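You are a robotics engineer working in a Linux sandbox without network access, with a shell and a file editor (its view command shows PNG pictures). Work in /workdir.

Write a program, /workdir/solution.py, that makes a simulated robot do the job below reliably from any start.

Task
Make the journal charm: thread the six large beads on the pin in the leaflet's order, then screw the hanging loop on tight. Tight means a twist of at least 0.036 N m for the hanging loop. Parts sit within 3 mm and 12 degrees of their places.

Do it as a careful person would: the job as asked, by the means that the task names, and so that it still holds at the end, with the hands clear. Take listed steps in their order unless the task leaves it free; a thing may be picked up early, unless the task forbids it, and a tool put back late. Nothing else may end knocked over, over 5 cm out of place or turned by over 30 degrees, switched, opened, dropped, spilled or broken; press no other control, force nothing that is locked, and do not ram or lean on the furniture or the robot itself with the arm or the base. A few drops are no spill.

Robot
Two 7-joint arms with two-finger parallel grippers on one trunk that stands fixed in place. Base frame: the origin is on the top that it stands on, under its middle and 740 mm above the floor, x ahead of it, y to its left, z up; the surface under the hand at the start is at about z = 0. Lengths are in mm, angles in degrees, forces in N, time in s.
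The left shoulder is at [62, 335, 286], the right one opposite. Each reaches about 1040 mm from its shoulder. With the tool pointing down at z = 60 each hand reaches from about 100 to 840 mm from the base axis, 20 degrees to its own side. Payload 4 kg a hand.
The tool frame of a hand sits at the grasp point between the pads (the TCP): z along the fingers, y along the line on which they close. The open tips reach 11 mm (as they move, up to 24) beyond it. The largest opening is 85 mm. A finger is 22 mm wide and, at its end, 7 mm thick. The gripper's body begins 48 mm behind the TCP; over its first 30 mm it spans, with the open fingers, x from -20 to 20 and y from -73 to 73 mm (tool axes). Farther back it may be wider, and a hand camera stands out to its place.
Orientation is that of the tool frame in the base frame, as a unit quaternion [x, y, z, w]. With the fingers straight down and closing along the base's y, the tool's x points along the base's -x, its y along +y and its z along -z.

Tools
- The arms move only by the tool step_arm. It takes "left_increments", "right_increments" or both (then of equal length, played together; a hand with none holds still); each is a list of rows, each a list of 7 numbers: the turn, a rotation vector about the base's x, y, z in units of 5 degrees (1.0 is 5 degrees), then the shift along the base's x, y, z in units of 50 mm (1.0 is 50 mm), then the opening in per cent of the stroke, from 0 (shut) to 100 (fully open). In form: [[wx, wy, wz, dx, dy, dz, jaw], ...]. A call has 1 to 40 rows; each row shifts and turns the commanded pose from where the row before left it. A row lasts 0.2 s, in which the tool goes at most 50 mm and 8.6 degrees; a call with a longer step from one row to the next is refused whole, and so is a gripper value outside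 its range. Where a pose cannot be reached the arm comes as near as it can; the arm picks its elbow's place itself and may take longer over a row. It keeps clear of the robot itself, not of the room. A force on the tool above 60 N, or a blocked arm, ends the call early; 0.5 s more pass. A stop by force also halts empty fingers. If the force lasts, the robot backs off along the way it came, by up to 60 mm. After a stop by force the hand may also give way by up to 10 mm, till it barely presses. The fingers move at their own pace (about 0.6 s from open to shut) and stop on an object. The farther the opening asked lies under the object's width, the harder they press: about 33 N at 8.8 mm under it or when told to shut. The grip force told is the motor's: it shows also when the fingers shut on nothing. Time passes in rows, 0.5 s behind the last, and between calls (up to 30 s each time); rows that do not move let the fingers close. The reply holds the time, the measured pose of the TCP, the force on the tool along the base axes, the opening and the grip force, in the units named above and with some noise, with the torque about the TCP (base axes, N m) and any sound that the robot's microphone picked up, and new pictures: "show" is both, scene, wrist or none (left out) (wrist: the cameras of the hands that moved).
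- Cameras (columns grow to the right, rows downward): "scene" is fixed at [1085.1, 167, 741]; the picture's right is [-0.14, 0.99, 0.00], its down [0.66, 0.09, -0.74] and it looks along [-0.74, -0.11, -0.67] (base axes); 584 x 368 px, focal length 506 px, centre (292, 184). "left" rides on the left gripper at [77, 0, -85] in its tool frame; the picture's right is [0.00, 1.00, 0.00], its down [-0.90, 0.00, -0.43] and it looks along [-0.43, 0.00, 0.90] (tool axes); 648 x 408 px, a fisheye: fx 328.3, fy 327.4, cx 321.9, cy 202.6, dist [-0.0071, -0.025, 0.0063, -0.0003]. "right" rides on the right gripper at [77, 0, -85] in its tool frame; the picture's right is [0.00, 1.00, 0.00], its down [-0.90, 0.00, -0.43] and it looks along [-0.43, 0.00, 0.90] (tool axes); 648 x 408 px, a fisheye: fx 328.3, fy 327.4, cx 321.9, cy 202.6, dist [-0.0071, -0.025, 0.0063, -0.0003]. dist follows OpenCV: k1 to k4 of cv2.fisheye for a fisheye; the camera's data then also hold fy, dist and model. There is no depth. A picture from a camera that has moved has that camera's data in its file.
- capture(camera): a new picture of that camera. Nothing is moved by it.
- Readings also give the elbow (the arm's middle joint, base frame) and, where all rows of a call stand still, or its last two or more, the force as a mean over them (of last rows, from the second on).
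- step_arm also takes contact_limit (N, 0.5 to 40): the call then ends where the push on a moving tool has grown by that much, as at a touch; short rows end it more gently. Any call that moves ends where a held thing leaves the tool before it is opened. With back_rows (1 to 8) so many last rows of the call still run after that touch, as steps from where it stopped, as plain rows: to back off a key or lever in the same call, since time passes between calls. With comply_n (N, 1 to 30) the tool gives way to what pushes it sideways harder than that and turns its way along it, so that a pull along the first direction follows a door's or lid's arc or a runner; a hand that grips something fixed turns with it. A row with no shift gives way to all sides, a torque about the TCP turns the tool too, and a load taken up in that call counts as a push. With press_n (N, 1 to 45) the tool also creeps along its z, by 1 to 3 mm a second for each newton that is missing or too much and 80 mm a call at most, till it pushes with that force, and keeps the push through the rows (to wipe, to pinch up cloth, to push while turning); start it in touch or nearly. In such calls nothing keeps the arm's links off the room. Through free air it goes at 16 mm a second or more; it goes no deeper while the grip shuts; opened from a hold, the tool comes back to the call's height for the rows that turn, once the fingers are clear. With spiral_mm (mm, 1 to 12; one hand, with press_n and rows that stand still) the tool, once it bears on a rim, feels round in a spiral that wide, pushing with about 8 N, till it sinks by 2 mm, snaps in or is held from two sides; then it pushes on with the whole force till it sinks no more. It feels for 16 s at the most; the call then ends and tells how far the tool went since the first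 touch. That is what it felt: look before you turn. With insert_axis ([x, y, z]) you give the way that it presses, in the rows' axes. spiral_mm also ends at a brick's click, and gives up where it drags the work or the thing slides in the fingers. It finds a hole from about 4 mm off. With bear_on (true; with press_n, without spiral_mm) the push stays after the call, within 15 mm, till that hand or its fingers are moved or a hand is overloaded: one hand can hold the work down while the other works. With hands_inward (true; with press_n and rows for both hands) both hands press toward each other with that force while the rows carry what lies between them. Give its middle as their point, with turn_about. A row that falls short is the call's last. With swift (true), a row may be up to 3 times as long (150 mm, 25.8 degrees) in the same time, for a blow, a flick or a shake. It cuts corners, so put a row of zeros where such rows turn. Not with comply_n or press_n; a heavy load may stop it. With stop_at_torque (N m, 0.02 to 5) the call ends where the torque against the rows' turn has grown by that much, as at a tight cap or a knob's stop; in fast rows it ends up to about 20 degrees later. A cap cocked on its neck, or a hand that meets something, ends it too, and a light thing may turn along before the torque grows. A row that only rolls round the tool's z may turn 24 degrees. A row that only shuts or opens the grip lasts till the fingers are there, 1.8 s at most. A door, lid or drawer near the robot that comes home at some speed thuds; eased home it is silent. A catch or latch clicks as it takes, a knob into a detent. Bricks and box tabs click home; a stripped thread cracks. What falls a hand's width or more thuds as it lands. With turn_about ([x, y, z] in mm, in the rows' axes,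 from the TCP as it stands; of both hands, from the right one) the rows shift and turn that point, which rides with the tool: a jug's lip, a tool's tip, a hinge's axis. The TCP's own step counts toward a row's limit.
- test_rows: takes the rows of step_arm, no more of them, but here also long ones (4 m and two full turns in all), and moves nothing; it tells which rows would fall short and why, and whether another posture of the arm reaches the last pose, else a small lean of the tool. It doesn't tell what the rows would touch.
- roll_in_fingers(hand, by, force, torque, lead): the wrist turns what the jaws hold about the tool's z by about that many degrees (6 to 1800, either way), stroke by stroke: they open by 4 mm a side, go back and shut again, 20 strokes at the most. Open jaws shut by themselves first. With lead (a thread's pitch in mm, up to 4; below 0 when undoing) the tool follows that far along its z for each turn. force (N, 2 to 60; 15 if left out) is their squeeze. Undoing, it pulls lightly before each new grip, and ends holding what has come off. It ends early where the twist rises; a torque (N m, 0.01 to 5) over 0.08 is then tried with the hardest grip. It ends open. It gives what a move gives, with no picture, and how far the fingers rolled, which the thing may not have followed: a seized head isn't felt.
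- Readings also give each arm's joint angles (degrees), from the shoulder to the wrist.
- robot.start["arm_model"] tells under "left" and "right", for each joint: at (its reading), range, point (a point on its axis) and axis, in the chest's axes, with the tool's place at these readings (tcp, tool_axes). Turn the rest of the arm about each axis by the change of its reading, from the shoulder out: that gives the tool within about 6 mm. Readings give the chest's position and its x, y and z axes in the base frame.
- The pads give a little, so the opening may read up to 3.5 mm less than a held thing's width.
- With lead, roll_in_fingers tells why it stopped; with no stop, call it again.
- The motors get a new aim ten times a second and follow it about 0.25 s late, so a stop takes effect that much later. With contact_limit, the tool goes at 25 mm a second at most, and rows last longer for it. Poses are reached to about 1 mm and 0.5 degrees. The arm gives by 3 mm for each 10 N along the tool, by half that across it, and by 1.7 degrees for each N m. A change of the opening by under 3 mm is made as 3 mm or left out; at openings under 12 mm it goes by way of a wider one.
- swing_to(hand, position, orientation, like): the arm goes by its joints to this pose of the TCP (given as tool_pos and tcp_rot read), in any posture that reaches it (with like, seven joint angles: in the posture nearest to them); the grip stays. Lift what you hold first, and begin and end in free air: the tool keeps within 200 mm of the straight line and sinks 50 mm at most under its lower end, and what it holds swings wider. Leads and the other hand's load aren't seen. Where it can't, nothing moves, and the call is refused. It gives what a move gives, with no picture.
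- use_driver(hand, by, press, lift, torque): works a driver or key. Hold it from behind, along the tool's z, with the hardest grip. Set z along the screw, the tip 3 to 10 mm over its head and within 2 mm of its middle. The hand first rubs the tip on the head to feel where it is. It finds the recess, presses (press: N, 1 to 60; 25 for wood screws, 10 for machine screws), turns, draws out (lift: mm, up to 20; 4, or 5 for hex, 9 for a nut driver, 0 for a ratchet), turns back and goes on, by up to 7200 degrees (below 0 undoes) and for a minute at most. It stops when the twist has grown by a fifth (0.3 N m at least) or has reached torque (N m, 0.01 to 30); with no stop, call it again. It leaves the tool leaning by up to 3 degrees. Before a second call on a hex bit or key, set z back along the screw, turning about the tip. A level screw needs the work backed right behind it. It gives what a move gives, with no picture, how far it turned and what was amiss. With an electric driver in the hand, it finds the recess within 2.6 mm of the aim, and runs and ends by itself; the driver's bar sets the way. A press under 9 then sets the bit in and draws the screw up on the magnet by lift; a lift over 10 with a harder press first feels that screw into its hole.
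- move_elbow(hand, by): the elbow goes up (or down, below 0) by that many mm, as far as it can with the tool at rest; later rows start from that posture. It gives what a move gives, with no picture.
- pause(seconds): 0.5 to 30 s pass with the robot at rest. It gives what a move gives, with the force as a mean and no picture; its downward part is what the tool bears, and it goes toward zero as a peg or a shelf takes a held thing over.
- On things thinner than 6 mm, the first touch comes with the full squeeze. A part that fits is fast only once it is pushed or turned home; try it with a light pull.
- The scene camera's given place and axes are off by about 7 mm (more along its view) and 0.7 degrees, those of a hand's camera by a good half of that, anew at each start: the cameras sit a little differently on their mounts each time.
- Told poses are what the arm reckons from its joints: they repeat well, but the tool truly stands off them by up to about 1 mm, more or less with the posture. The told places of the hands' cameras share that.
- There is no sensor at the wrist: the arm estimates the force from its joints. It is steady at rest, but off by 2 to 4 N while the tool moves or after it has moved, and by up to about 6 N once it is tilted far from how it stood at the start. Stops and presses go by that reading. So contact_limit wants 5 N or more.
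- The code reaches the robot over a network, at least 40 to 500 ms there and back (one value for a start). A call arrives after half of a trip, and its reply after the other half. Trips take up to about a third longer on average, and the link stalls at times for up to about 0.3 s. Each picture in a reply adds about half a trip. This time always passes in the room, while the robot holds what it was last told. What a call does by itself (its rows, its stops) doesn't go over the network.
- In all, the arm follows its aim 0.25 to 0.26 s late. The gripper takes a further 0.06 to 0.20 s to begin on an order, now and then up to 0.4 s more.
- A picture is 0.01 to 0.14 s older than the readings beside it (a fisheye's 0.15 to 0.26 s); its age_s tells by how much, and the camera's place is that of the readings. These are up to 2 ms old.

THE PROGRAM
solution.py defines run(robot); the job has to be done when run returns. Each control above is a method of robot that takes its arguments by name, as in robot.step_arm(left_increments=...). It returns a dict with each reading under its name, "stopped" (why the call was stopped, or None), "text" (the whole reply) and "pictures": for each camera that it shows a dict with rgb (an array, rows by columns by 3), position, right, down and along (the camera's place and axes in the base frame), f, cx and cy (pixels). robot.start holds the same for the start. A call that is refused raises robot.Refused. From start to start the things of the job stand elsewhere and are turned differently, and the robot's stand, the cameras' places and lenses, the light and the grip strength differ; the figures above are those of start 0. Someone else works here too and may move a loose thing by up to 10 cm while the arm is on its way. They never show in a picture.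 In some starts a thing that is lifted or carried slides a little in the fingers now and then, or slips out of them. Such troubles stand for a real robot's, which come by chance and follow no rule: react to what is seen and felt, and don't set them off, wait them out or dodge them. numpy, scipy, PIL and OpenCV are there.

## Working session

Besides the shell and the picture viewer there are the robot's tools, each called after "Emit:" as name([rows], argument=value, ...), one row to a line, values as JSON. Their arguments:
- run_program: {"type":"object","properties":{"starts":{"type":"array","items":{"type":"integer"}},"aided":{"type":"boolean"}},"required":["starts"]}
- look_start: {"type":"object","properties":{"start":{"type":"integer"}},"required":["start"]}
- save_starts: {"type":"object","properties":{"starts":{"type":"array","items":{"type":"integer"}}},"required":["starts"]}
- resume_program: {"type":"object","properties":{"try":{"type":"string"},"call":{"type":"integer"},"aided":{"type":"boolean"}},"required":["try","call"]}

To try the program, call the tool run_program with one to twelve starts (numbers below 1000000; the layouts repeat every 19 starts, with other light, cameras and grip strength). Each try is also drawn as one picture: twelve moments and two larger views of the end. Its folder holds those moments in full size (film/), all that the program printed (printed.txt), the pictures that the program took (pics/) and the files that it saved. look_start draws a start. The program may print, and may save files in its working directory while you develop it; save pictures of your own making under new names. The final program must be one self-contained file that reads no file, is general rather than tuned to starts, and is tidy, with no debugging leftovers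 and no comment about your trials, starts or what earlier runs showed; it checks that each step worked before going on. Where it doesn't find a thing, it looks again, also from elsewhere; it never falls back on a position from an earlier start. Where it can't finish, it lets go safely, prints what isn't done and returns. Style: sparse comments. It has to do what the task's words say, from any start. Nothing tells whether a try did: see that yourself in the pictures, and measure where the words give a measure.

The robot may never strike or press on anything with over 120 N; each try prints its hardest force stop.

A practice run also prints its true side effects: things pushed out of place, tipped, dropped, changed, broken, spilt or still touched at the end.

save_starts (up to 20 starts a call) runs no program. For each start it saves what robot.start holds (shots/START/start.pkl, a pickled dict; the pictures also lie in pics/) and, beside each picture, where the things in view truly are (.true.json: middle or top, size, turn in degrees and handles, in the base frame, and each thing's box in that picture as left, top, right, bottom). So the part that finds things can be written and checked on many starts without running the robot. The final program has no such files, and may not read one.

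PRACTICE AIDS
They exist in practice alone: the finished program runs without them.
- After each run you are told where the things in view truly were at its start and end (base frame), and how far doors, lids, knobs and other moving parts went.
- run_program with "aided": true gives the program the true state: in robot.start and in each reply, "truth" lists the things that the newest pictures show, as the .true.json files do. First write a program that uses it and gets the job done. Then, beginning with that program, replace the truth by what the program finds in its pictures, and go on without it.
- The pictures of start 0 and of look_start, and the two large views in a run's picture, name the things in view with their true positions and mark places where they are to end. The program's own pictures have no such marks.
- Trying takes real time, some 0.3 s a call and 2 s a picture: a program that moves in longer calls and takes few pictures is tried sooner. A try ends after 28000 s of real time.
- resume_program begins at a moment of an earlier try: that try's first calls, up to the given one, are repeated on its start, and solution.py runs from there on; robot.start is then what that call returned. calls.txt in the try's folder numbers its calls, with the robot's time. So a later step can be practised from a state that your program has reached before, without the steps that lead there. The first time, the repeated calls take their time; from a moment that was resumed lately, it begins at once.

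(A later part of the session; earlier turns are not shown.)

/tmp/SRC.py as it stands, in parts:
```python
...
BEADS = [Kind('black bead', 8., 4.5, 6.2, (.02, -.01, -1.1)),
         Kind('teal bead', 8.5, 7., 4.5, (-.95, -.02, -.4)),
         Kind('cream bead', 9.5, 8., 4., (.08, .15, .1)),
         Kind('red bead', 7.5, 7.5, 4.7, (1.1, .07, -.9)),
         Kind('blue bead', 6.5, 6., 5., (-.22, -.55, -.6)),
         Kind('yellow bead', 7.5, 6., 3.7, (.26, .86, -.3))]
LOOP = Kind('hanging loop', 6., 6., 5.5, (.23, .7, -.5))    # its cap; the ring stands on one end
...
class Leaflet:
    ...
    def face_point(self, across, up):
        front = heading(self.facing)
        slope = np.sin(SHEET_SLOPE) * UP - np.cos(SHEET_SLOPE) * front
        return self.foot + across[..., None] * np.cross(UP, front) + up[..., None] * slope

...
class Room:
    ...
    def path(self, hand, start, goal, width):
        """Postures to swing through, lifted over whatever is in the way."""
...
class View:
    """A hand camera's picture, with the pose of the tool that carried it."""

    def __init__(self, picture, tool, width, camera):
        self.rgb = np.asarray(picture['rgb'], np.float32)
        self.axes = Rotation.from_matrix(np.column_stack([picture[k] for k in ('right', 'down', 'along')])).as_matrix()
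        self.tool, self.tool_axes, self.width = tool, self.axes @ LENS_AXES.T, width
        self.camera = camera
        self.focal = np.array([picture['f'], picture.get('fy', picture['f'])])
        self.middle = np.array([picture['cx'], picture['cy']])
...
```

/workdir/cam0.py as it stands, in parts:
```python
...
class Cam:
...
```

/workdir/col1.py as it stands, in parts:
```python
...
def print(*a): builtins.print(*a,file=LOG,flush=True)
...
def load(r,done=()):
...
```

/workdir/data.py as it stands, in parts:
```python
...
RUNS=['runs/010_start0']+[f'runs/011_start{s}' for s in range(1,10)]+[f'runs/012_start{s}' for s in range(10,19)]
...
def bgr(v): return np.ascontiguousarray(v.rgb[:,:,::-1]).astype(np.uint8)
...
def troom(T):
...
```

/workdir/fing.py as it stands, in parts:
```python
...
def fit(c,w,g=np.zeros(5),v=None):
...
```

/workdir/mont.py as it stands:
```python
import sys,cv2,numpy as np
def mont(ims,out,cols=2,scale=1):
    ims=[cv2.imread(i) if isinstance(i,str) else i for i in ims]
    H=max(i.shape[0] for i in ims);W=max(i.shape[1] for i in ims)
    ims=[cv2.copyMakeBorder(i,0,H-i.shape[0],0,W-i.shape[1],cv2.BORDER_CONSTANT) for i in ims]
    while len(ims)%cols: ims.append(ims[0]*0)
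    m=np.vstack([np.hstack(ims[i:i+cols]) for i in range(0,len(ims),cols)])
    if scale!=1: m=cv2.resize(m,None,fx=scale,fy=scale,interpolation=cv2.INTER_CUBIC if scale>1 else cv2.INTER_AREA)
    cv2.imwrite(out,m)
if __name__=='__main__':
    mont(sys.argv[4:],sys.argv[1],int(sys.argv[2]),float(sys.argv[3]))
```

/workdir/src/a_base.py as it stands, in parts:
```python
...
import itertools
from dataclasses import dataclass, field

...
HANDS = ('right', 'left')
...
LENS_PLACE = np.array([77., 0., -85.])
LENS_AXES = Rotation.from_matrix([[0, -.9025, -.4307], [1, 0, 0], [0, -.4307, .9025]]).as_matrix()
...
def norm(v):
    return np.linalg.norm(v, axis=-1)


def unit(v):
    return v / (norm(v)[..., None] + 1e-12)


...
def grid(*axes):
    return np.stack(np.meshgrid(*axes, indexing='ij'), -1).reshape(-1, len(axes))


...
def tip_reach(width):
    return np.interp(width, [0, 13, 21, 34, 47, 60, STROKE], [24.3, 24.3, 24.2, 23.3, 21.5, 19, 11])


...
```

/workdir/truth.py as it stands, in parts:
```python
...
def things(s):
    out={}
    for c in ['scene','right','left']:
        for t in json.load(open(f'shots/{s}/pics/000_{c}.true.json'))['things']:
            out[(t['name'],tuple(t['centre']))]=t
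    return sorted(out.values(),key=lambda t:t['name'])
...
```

View /tmp/a.png

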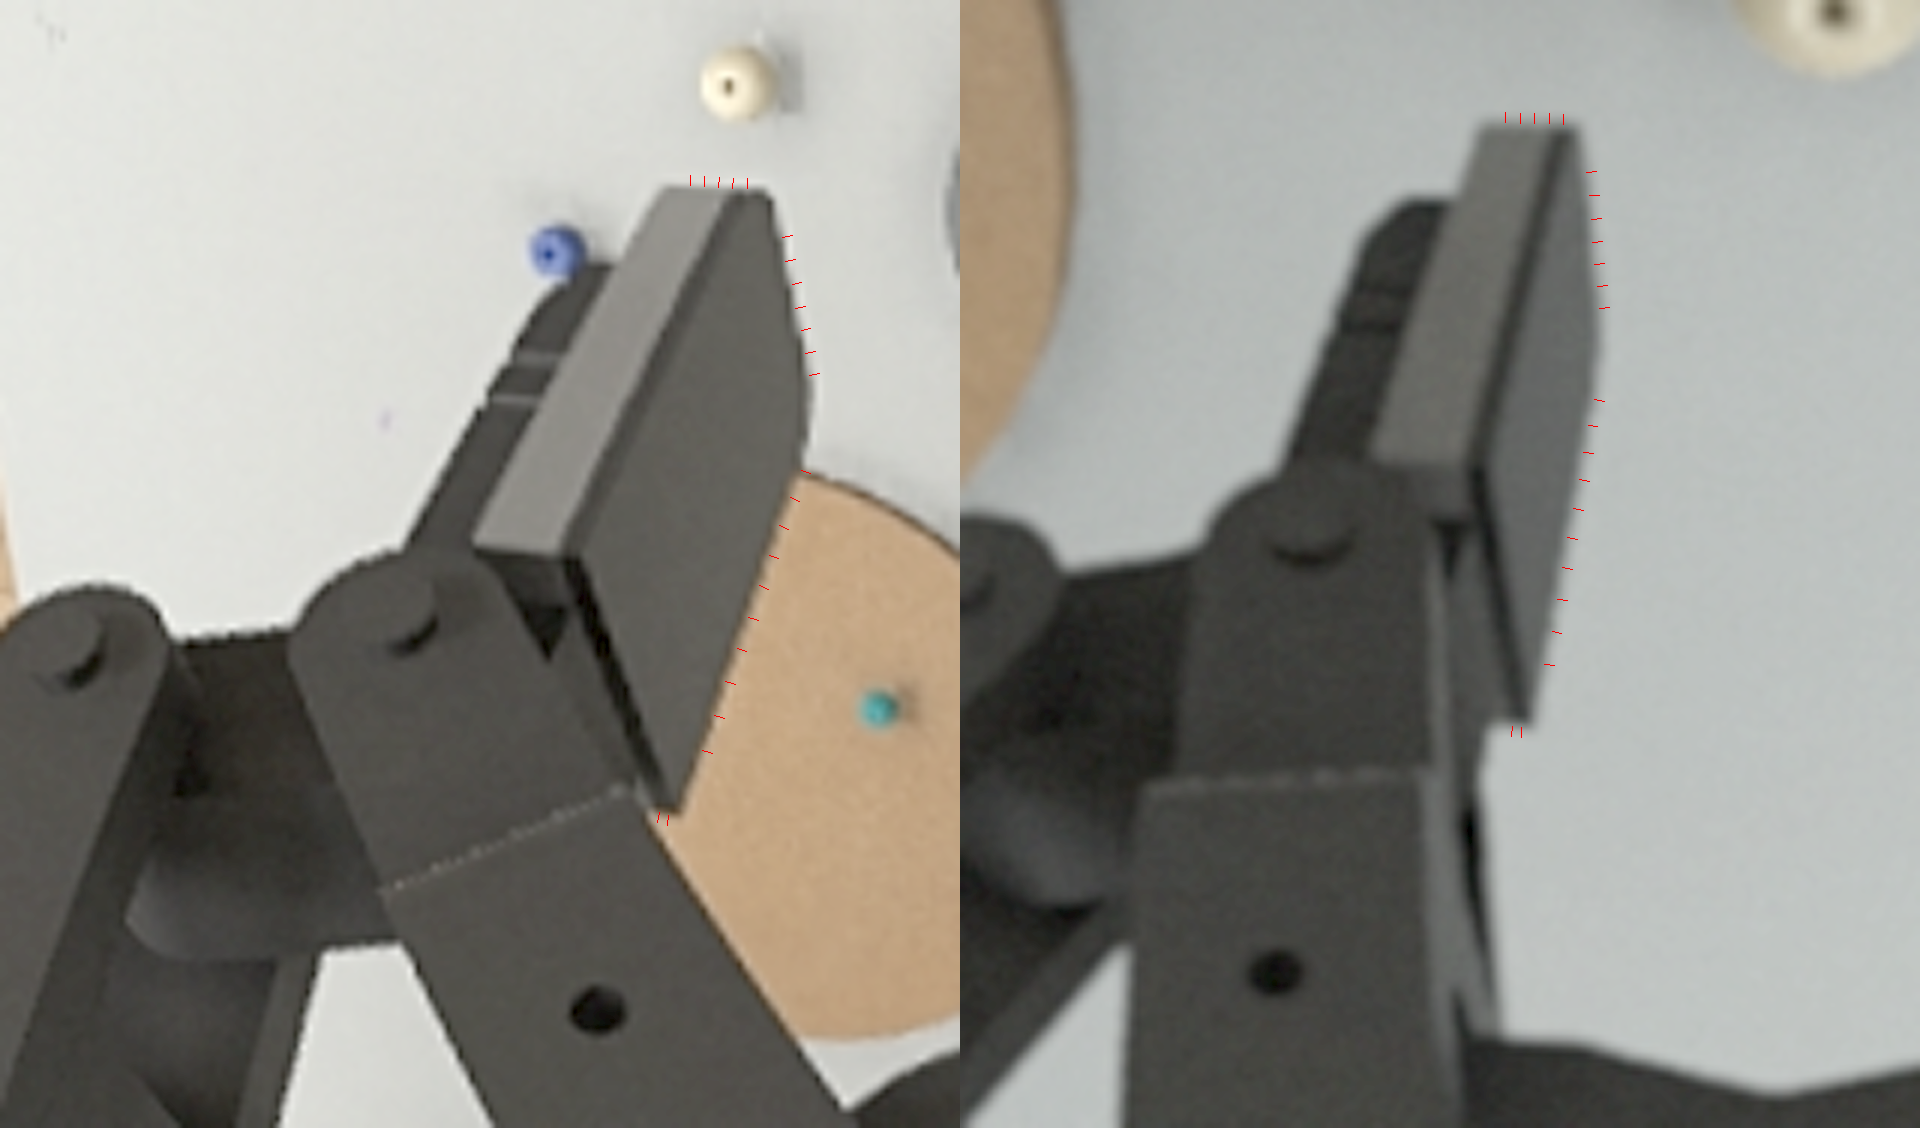

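```bash
cd /workdir && cat > src/c_cam.py <<'E'
# ---------------------------------------------------------------- pictures

def sample(image, pixels):
    flat = np.asarray(pixels, np.float32).reshape(-1, 2)
    count = len(flat)
    flat = np.vstack([flat, np.zeros((-count % 512, 2), np.float32)]).reshape(-1, 512, 2)
    values = cv2.remap(image, flat[..., 0], flat[..., 1], cv2.INTER_LINEAR, borderMode=cv2.BORDER_REPLICATE)
    return values.reshape((-1,) + image.shape[2:])[:count].reshape(np.shape(pixels)[:-1] + image.shape[2:])


def blur(image, sigma):
    return cv2.GaussianBlur(image, (0, 0), sigma)


def climb(score, start, steps, rounds, span=2):
    """Maximise score(rows of parameters) on ever finer grids."""
    best = np.asarray(start, float)
    offsets = grid(*[np.arange(-span, span + 1)] * len(best)) * steps
    for _ in range(rounds):
        trials = best + offsets
        values = score(trials)
        best, offsets = trials[values.argmax()], offsets / 2
    return best, values.max()


@dataclass
class Camera:
    shift: np.ndarray = field(default_factory=lambda: np.zeros(3))    # of the lens from its told place
    white: np.ndarray = field(default_factory=lambda: np.ones(3))


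class View:
    """A hand camera's picture, with the pose of the tool that carried it."""

    def __init__(self, picture, tool, width, camera):
        self.rgb = np.asarray(picture['rgb'], np.float32)
        self.axes = Rotation.from_matrix(np.column_stack([picture[k] for k in ('right', 'down', 'along')])).as_matrix()
        self.tool, self.tool_axes, self.width = tool, self.axes @ LENS_AXES.T, width
        self.camera = camera
        self.focal = np.array([picture['f'], picture.get('fy', picture['f'])])
        self.middle = np.array([picture['cx'], picture['cy']])
        self.bend = np.r_[picture['dist'][::-1], 1]

    @property
    def lens(self):
        return self.to_base(LENS_PLACE + self.camera.shift)

    def to_base(self, points):
        return self.tool + points @ self.tool_axes.T

    def to_tool(self, points):
        return (points - self.tool) @ self.tool_axes

    def project(self, points):
        v = (points - self.lens) @ self.axes
        off = norm(v[..., :2]) + 1e-9
        angle = np.minimum(np.arctan2(off, v[..., 2]), 1.4)
        return v[..., :2] * (angle * np.polyval(self.bend, angle ** 2) / off)[..., None] * self.focal + self.middle

    @cached_property
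    def tint(self):
        """log(R/G), log(G/B) and log brightness, with the table as the neutral colour."""
        logs = np.log(blur(self.rgb, .7) / np.float32(self.camera.white) + 8)
        return logs @ np.float32([[1, 0, 1 / 3], [-1, 1, 1 / 3], [0, -1, 1 / 3]])

    @cached_property
    def open(self):
        """1 where the picture shows the room, 0 on the gripper and at the rim."""
        mask = np.zeros(self.rgb.shape[:2], np.uint8)
        cv2.circle(mask, tuple(int(c) for c in self.middle), 325, 1, -1)
        cv2.rectangle(mask, (0, 0), mask.shape[::-1], 0, 4)
        tip, half = tip_reach(self.width), self.width / 2
        for s in (-1, 1):
            for part in (grid((-11.5, 11.5), (half - .4, half + 8), (tip - 38, tip + .5)),
                         grid((-8, 8), (half + 4, half + 16), (tip - 38, tip - 15)),
                         np.vstack([grid((-14, 14), (half + 2, half + 38), (tip - 34,)),
                                    grid((-20, 20), (half + 2, 78), (-62,)), grid((-20, 20), (12,), (-48,))])):
                corners = self.project(self.to_base(part * [1, s, 1]))
                cv2.fillConvexPoly(mask, cv2.convexHull(np.round(corners).astype(np.int32)), 0)
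        return mask.astype(np.float32)


def finger_outline(width):
    """Points on the fingers' edges in the tool frame, each edge's direction and its outward side."""
    tip, half = tip_reach(width) - .25, width / 2 + .1
    rows = []
    for s in (-1, 1):
        rows += [[(x, s * half, tip), (1, 0, 0), (0, 0, 1)] for x in np.linspace(-6, 6, 7)]
        rows += [[(-10.45, s * half, tip - z), (0, 0, 1), (-1, 0, 0)] for z in np.linspace(6, 32, 10)]
        rows += [[(10.45, s * (half + y), tip - 2), (0, 1, 0), (0, 0, 1)] for y in range(1, 6)]
    return np.array(rows, float).swapaxes(0, 1)


def calibrate(views):
    """Find the camera's true place from the fingers' outline, and its colour cast from the table."""
    camera, first = views[0].camera, views[0]
    points, along, outward = finger_outline(first.width)
    points, along, outward = (first.project(first.to_base(points + d)) for d in (0, .1 * along, .1 * outward))
    normals = unit((along - points)[:, ::-1] * [1, -1])
    normals *= np.sign(((outward - points) * normals).sum(1))[:, None]
    greys = [blur(view.rgb.mean(2), .8) for view in views]
    outline = finger_outline(first.width)[0]

    def sharpness(shifts, reach):
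        pixels = first.project(first.to_base(outline - (shifts @ LENS_AXES.T)[:, None]))
        steps = [sample(grey, pixels + reach * normals) - sample(grey, pixels - reach * normals) for grey in greys]
        return sum(np.tanh(step / 60).mean(1) for step in steps)

    rough, _ = climb(lambda s: sharpness(s, 2.5), np.zeros(3), (.8, .8, 1), 1, 16)
    fine, _ = climb(lambda s: sharpness(s, .8), rough, (.3, .3, .8), 4, 4)
    camera.shift = camera.shift + LENS_AXES @ fine

    table = grid(np.arange(200, 700, 8), np.arange(-180, 260, 8), [0])
    colours = np.vstack([sample(view.rgb, pixels)[sample(view.open, pixels) > .9]
                         for view in views for pixels in [view.project(table)]])
    colours = (colours + 1) / (colours + 1).mean(1, keepdims=True)
    camera.white = np.median(colours, 0)
    camera.white = np.median(colours[norm(colours - camera.white) < .1], 0)
E
sed -i 's/^from dataclasses import dataclass, field/from dataclasses import dataclass, field\nfrom functools import cached_property/' src/a_base.py
cat > tcal.py <<'E'
from data import *
import fing
G=np.array([-.24,.09,.55,-.55,.2])
for run in RUNS:
    out={}
    if os.path.exists(run+'/cam.pk'): os.remove(run+'/cam.pk')
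    for h in HANDS:
        V=[v for v in views(run,'survey') if v.hand==h]
        c=Camera()
        for v in V: v.camera=c
        t=time.time(); calibrate(V); t=time.time()-t; out[h]=(c.shift,c.white)
        P=pickle.load(open(V[1].f,'rb'))['P']; x=fing.fit(fing.Cam(P),V[1].width,G)[0]
        print(run[5:],h,c.shift,c.white,c.shift-x[:3],round(t,2))
    pickle.dump(out,open(run+'/cam.pk','wb'))
ims=[]
for v in [views(RUNS[i],p)[0] for i,p in((0,'survey'),(1,'cream_hover'),(2,'blue_above'),(3,'survey'),(4,'black_wide'),(5,'cap_above'))]:
    im=bgr(v); im[...,2][v.open<.5]+=70; ims.append(im)
mont(ims,'/tmp/a.png',3)
E
python tcal.py
```

```text
010_start0 right [-3.66  1.14  4.13] [0.95 1.01 1.04] [-0.3   0.15 -0.65] 0.7
010_start0 left [-0.24  1.53  5.09] [0.95 1.01 1.04] [ 0.07 -0.08 -0.09] 0.53
011_start1 right [ 3.37 -0.26 -9.36] [1.01 1.   0.98] [ 0.09  0.12 -0.02] 0.52
011_start1 left [-0.24  0.69 -3.55] [0.99 1.   1.01] [-0.02  0.03 -0.12] 0.68
011_start2 right [-0.77 -4.11  8.05] [1.04 1.02 0.94] [-0.09 -0.27 -0.08] 0.53
011_start2 left [-0.1   1.26  0.29] [1.04 1.02 0.94] [-0.06  0.28 -0.16] 0.53
011_start3 right [ 3.17 -1.6  -8.24] [1.01 1.02 0.97] [-0.02 -0.11 -0.18] 0.72
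011_start3 left [ 3.48  3.63 -5.1 ] [0.98 1.02 1.  ] [ 0.06 -0.24  0.14] 0.57
011_start4 right [ 1.63  0.15 -1.22] [1.01 1.02 0.97] [ 0.12 -0.16 -0.13] 0.45
011_start4 left [ 2.66  0.3  -3.27] [1.   1.02 0.98] [ 0.07  0.47 -0.04] 0.46
011_start5 right [-2.86 -2.14  7.06] [0.96 1.   1.04] [-0.03 -0.37 -0.23] 0.39
011_start5 left [-2.64 -1.38 -0.04] [0.93 1.01 1.06] [0.05 0.   0.08] 0.39
011_start6 right [ 2.95  0.19 -7.68] [0.98 1.02 1.01] [-0.07 -0.18 -0.16] 0.4
011_start6 left [-4.33  3.16  0.59] [1.   1.01 0.99] [0.1  0.9  0.01] 0.5
011_start7 right [-0.89  0.84  3.12] [1.03 1.   0.97] [ 0.06 -0.25  0.01] 0.42
011_start7 left [-6.29 -1.6   2.65] [0.99 1.01 1.  ] [-0.2   0.45 -0.25] 0.4
011_start8 right [-6.1   5.1   2.63] [0.99 1.01 1.  ] [0.49 0.19 0.72] 0.41
011_start8 left [-2.04 -6.55 -0.75] [1.02 1.01 0.97] [ 0.12  0.77 -0.12] 0.45
011_start9 right [-0.57  0.69 -2.27] [0.98 1.   1.02] [-0.    0.43 -0.11] 0.4
011_start9 left [1.48 0.43 0.26] [0.98 1.   1.02] [0.17 0.34 0.05] 0.4
012_start10 right [-0.06 -5.6   0.3 ] [0.99 1.   1.01] [ 0.19 -0.46  0.16] 0.4
012_start10 left [-1.58 -0.04 -2.08] [0.98 1.01 1.02] [-0.07  0.7  -0.16] 0.46
012_start11 right [-6.58 -3.43  5.28] [1. 1. 1.] [-0.11 -1.06 -0.21] 0.49
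012_start11 left [-6.9  -1.6   4.91] [1.   1.   0.99] [-0.42  0.09 -0.48] 0.48
012_start12 right [-1.33 -2.18 -3.4 ] [1.04 1.01 0.95] [ 0.01 -0.   -0.1 ] 0.51
012_start12 left [ 1.52  0.95 -4.15] [1.01 1.02 0.97] [-0.07 -0.16 -0.16] 0.48
012_start13 right [ 5.71  1.53 -3.03] [1.05 1.   0.95] [ 0.03 -0.01 -0.14] 0.48
012_start13 left [ 0.2   0.84 -3.34] [1.04 0.99 0.97] [ 0.11  0.22 -0.04] 0.47
012_start14 right [-0.02  1.1   5.09] [1.   1.02 0.98] [ 0.17 -0.34  0.03] 0.53
012_start14 left [2.67 0.99 0.61] [0.97 1.01 1.02] [ 0.17 -0.36 -0.22] 0.48
012_start15 right [-0.49  0.88 -4.55] [1.04 1.   0.97] [0.13 0.28 0.09] 0.48
012_start15 left [-5.79 -0.34  7.98] [1.07 1.   0.93] [ 0.08  0.22 -0.01] 0.55
012_start16 right [0.77 2.74 2.36] [0.94 1.01 1.06] [-0.05  0.27 -0.25] 0.47
012_start16 left [-2.19  1.45  2.39] [0.98 1.01 1.02] [-0.01  0.25 -0.02] 0.46
012_start17 right [ 1.07  4.19 -6.47] [0.98 1.02 0.99] [-0.02 -0.15 -0.13] 0.56
012_start17 left [ 3.52 -0.76  2.35] [0.93 1.03 1.04] [ 0.08 -0.23 -0.01] 0.49
012_start18 right [-1.5 -0.3  0.5] [1.01 1.02 0.97] [-0.14  0.66 -0.05] 0.49
012_start18 left [ 4.13 -0.91 -1.13] [1.01 1.02 0.96] [-0.05  0.14 -0.12] 0.53
```

View /tmp/a.png

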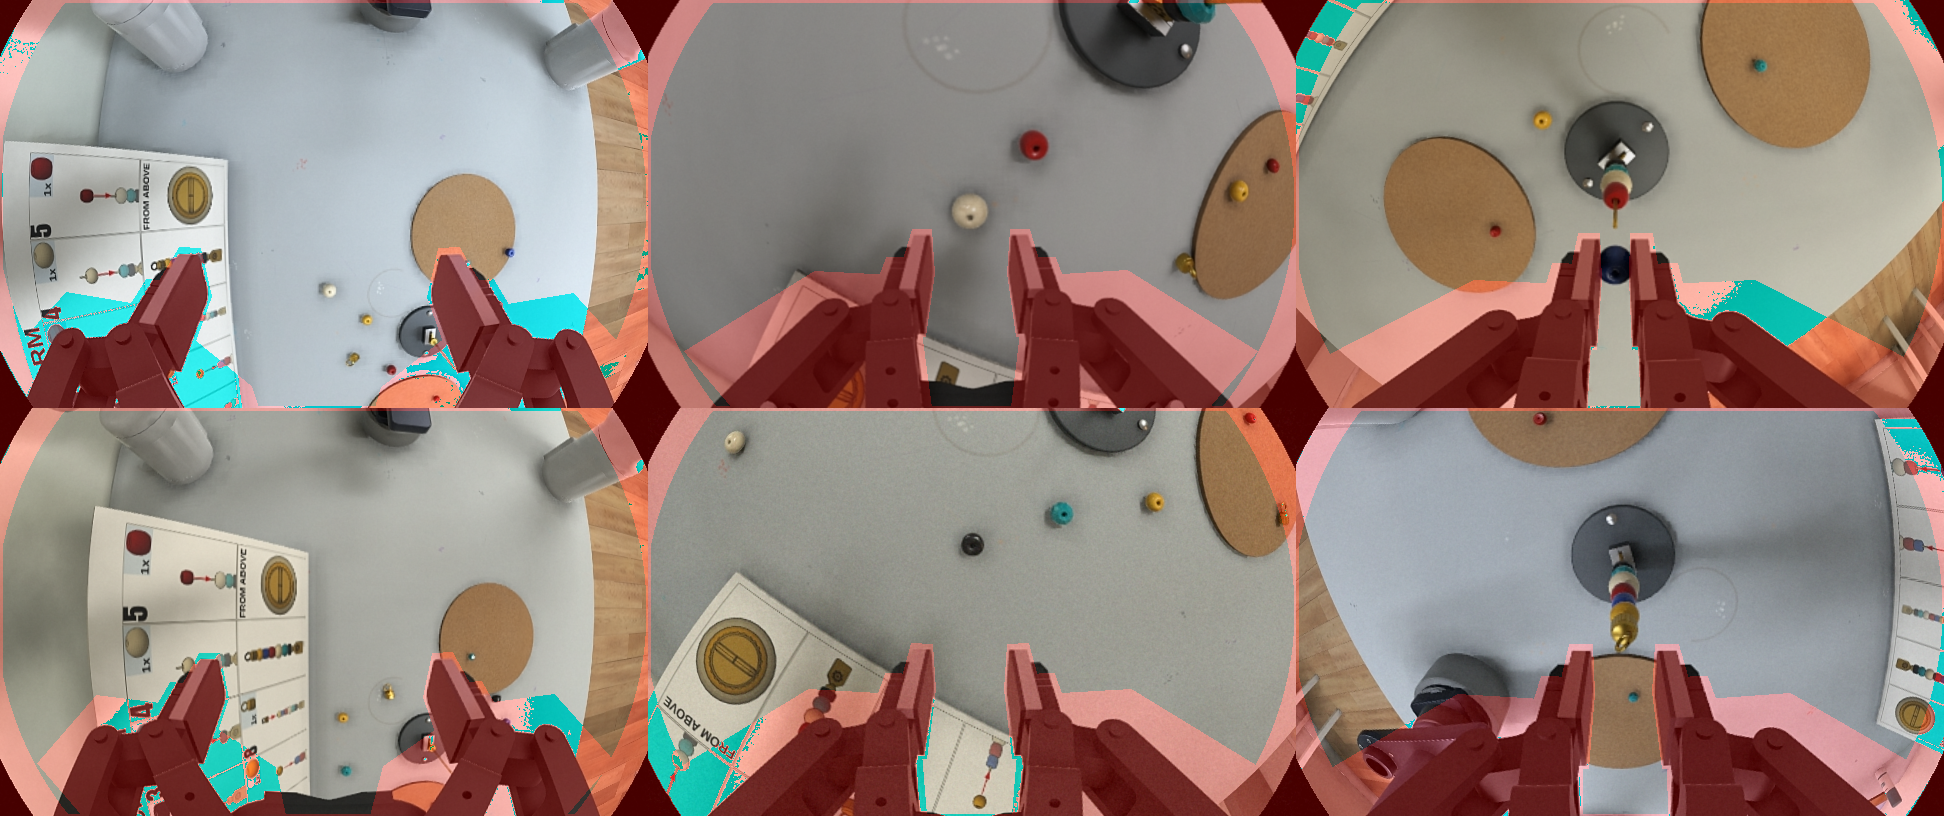

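```bash
cd /workdir && python - <<'E'
s=open('src/c_cam.py').read()
a=s.index("        for s in (-1, 1):\n            for part in"); b=s.index("        return mask.astype")
s=s[:a]+'''        parts = (grid((-11.5, 11.5), (half - .4, half + 8), (tip - 38, tip + .5)),
                 grid((-8, 8), (half + 4, half + 17), (tip - 38, tip - 11)),
                 np.vstack([grid((-14, 14), (half + 2, half + 33), (tip - 36,)),
                            grid((-20, 20), (half + 2, 12), (-50,)), grid((-20, 16), (12, 76), (-72,))]),
                 grid((-20, 30), (0, 45), (-58, -80)))
        for part, s in itertools.product(parts, (-1, 1)):
            self.blank(mask, self.to_base(part * [1, s, 1]))
'''+s[b:]
s=s.replace('''    @cached_property
    def tint''','''    def blank(self, mask, points):
        cv2.fillConvexPoly(mask, cv2.convexHull(np.round(self.project(points)).astype(np.int32)), 0)

    @cached_property
    def tint''')
open('src/c_cam.py','w').write(s)
E
cat > v4.py <<'E'
from data import *
ims=[]
U,W=np.meshgrid(np.arange(-230,230,.5),np.arange(310,-20,-.5))
acc=0
for i in range(19):
    v=views(RUNS[i],'leaflet')[0]; L=troom(v.truth).leaflet
    im=sample(v.rgb,v.project(L.face_point(U,W))); acc=acc+im/19
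    if i in(0,3): ims.append(im)
ims.append(acc)
acc=0;n=0
for i in range(19):
  for v in views(RUNS[i],'survey'):
    L=troom(v.truth).leaflet; px=v.project(L.face_point(U,W)); w=sample(v.open,px)[...,None]
    acc=acc+w*sample(v.rgb,px); n=n+w
ims.append(acc/(n+1e-6))
out=[]
for im in ims:
    im=np.ascontiguousarray(im[...,::-1]).astype(np.uint8)
    for u in range(-200,201,50): cv2.line(im,((u+230)*2,0),((u+230)*2,12),(0,0,255)); cv2.putText(im,str(u),((u+230)*2,22),0,.4,(0,0,255))
    for w in range(0,301,50): cv2.line(im,(0,(310-w)*2),(12,(310-w)*2),(0,0,255)); cv2.putText(im,str(w),(12,(310-w)*2),0,.4,(0,0,255))
    out.append(im)
mont(out,'/tmp/a.png',2)
for i in range(19):
    r=troom(views(RUNS[i],'leaflet')[0].truth); print(i,r.leaflet.foot,r.leaflet.facing,r.pin,np.array(r.coasters).ravel(), np.array([t.centre[:2] for t in r.things.values()]).min(0),np.array([t.centre[:2] for t in r.things.values()]).max(0))
E
python v4.py
```

```text
0 [ 458.  -238.5    0. ] -270.0 [500.  45.] [353. 101. 665.  45.] [383. -99.] [593. 248.]
1 [ 614.05 -206.63    0.  ] 87.0 [500.  45.] [332. 108. 697.  21.] [285. -95.] [724. 177.]
2 [ 595.06 -219.61    0.  ] 78.0 [500.  45.] [326.  83. 662. -21.] [271. -89.] [581.44 178.92]
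3 [ 434.  -130.5    0. ] -270.0 [500.  45.] [348. 145. 665.  45.] [424.17 -82.  ] [798. 189.]
4 [ 513.41 -234.87    0.  ] 85.0 [500.  45.] [335.  45. 660. 115.] [ 265. -109.] [714.75 194.  ]
5 [497.03 -24.09   0.  ] -174.0 [205. 100.] [205. 265. 155. -76.] [   4. -217.] [414.   292.12]
6 [534.74  78.73   0.  ] -184.0 [255. -50.] [ 258. -260.  255.  115.] [ 149. -280.] [411.  49.]
7 [ 444.9  -202.69    0.  ] -261.0 [500.  45.] [335.  45. 665.  45.] [ 266.   -136.14] [565. 207.]
8 [444.5 115.    0. ] -180.0 [255.   0.] [ 296.  163.  264. -149.] [ 115.29 -182.  ] [391. 219.]
9 [ 524.09 -174.03    0.  ] 84.0 [500.  45.] [307. -19. 683. 141.] [295.25 -41.  ] [691. 223.]
10 [ 473.05 -200.63    0.  ] 87.0 [500.  45.] [597. 160. 335.  45.] [ 362. -119.] [712.39 153.  ]
11 [ 557.43 -217.44    0.  ] 82.0 [500.  45.] [294.  60. 665.  45.] [ 241. -133.] [787.08 163.  ]
12 [418.87  30.41   0.  ] -185.0 [205. 150.] [205. -15. 205. 315.] [ 122. -137.] [409.06 283.1 ]
13 [ 563.32 -171.51    0.  ] -269.0 [450.  95.] [285.  95. 597. 158.] [ 367. -125.] [576. 226.]
14 [435.74 138.27   0.  ] -176.0 [255.  50.] [ 255. -115.  260.  193.] [109. -98.] [365. 320.]
15 [ 604.29 -150.97    0.  ] -257.0 [500.  45.] [345.  98. 641. 107.] [281. -67.] [776.   179.55]
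16 [538.63  21.95   0.  ] -177.0 [255.   0.] [ 255.  165.  255. -165.] [  95. -147.] [449.81  46.67]
17 [ 524.24 -215.22    0.  ] -263.0 [500.  45.] [305. -20. 665.  45.] [ 222.   -116.69] [567.58 213.  ]
18 [ 507.32 -109.51    0.  ] -269.0 [400.  45.] [565.  45. 228. 150.] [230. -70.] [690. 181.]
```

View /tmp/a.png

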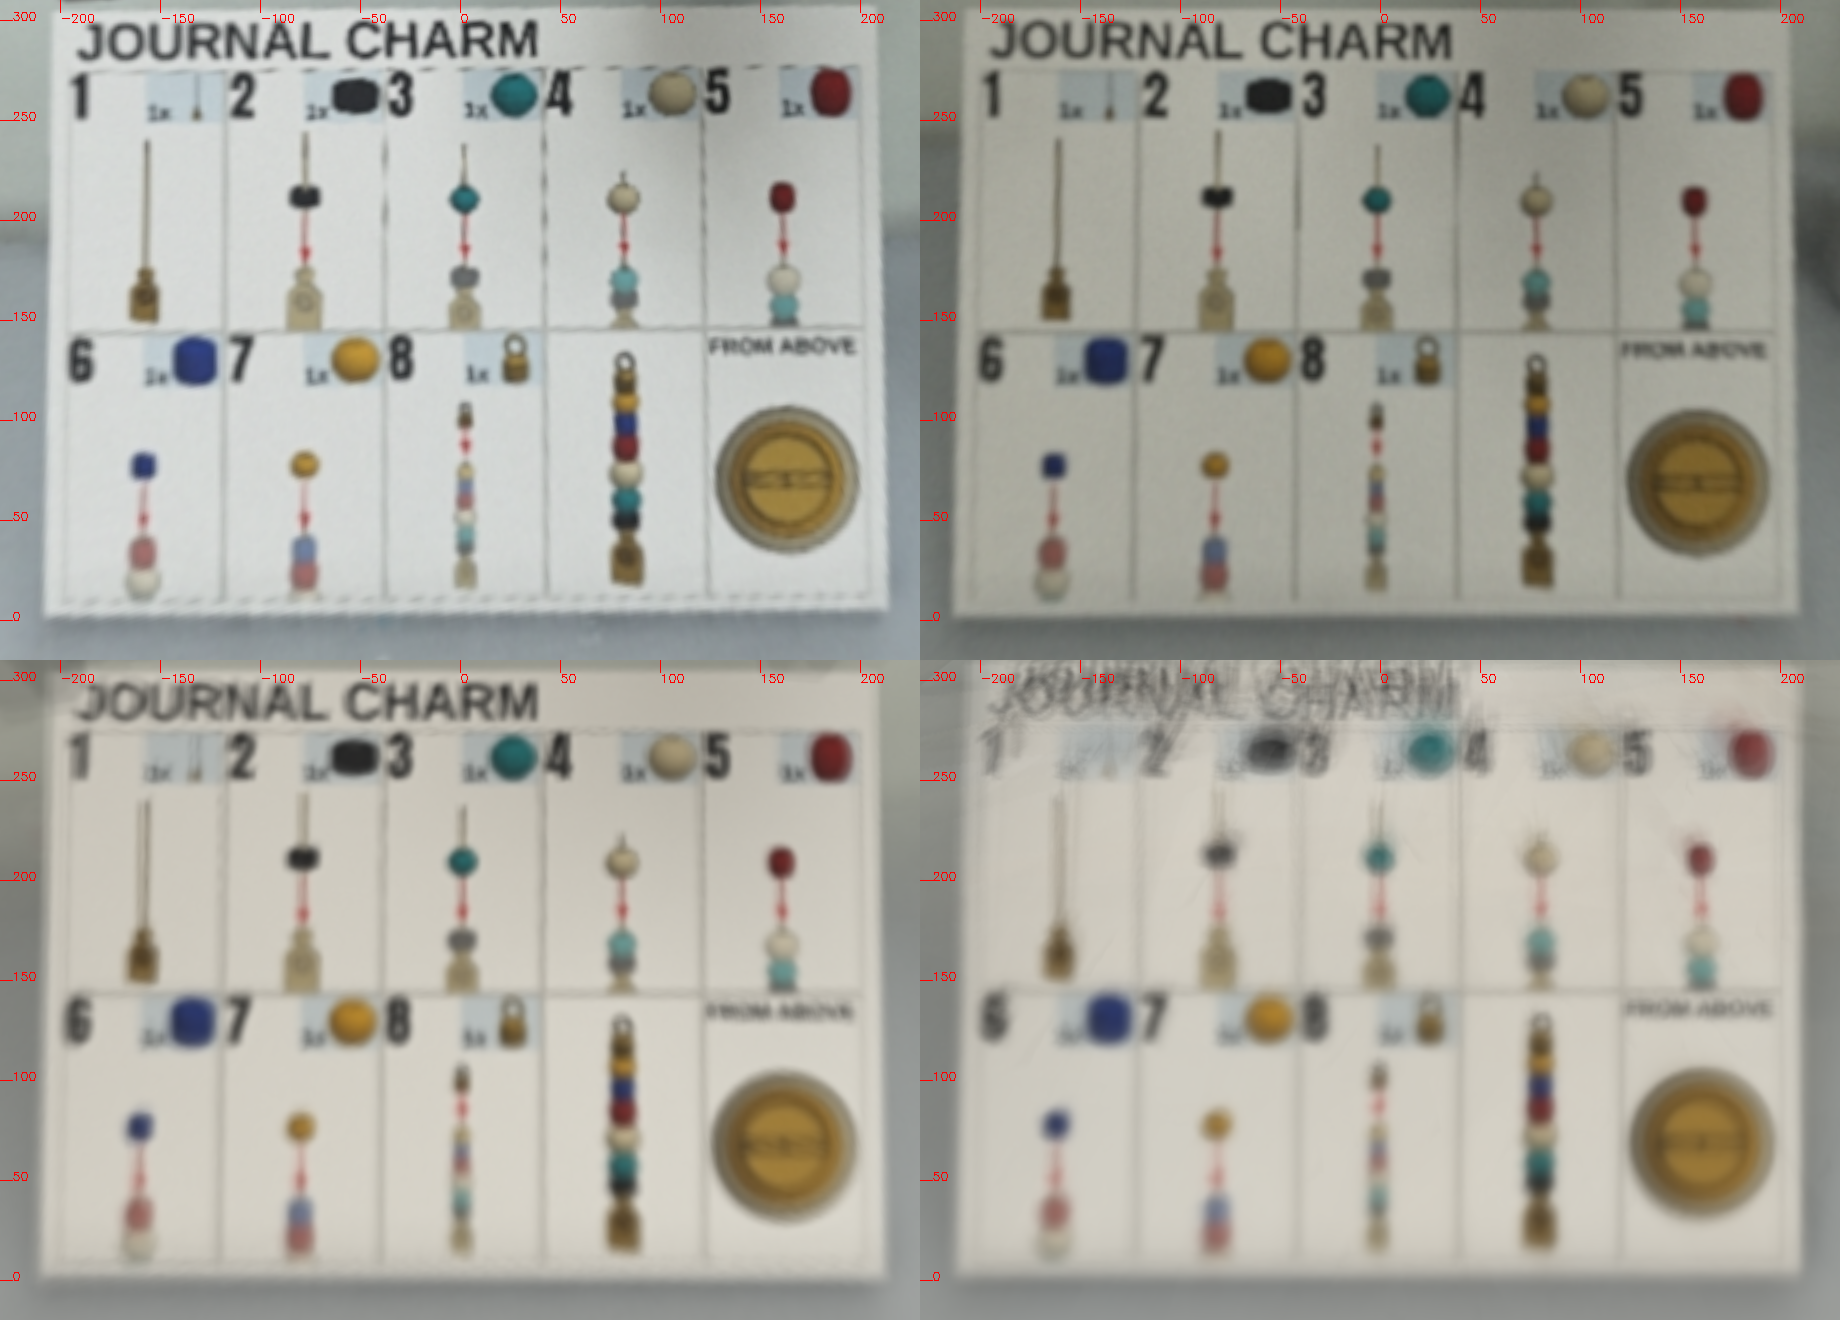

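```bash
cd /workdir && cat > v5.py <<'E'
from data import *
rows={}
ims={k.name:[] for k in BEADS+[LOOP]}
for i in range(19):
    for v in views(RUNS[i],'survey')[1::3]+views(RUNS[i],'wide'):
        r=troom(v.truth)
        for k,t in r.things.items():
            if 'wide' in v.tag and not v.tag.startswith(k.name.split()[0]): continue
            px=v.project(t.centre)
            if sample(v.open,px[None])[0]<1: continue
            o=grid(np.arange(-16,16.1,.5),np.arange(-16,16.1,.5),[0])
            im=sample(v.rgb/v.camera.white.astype('f4'),v.project(t.centre+o)).reshape(65,65,3)
            if 'wide' in v.tag or len(ims[k.name])%2==0: ims[k.name].append(np.clip(im[...,::-1],0,255).astype(np.uint8))
mont([cv2.resize(im,None,fx=1.5,fy=1.5,interpolation=cv2.INTER_CUBIC) for k in ims for im in (ims[k]+[ims[k][0]*0]*40)[:38]],'/tmp/a.png',19)
E
python v5.py
```

```text
(no output)
```

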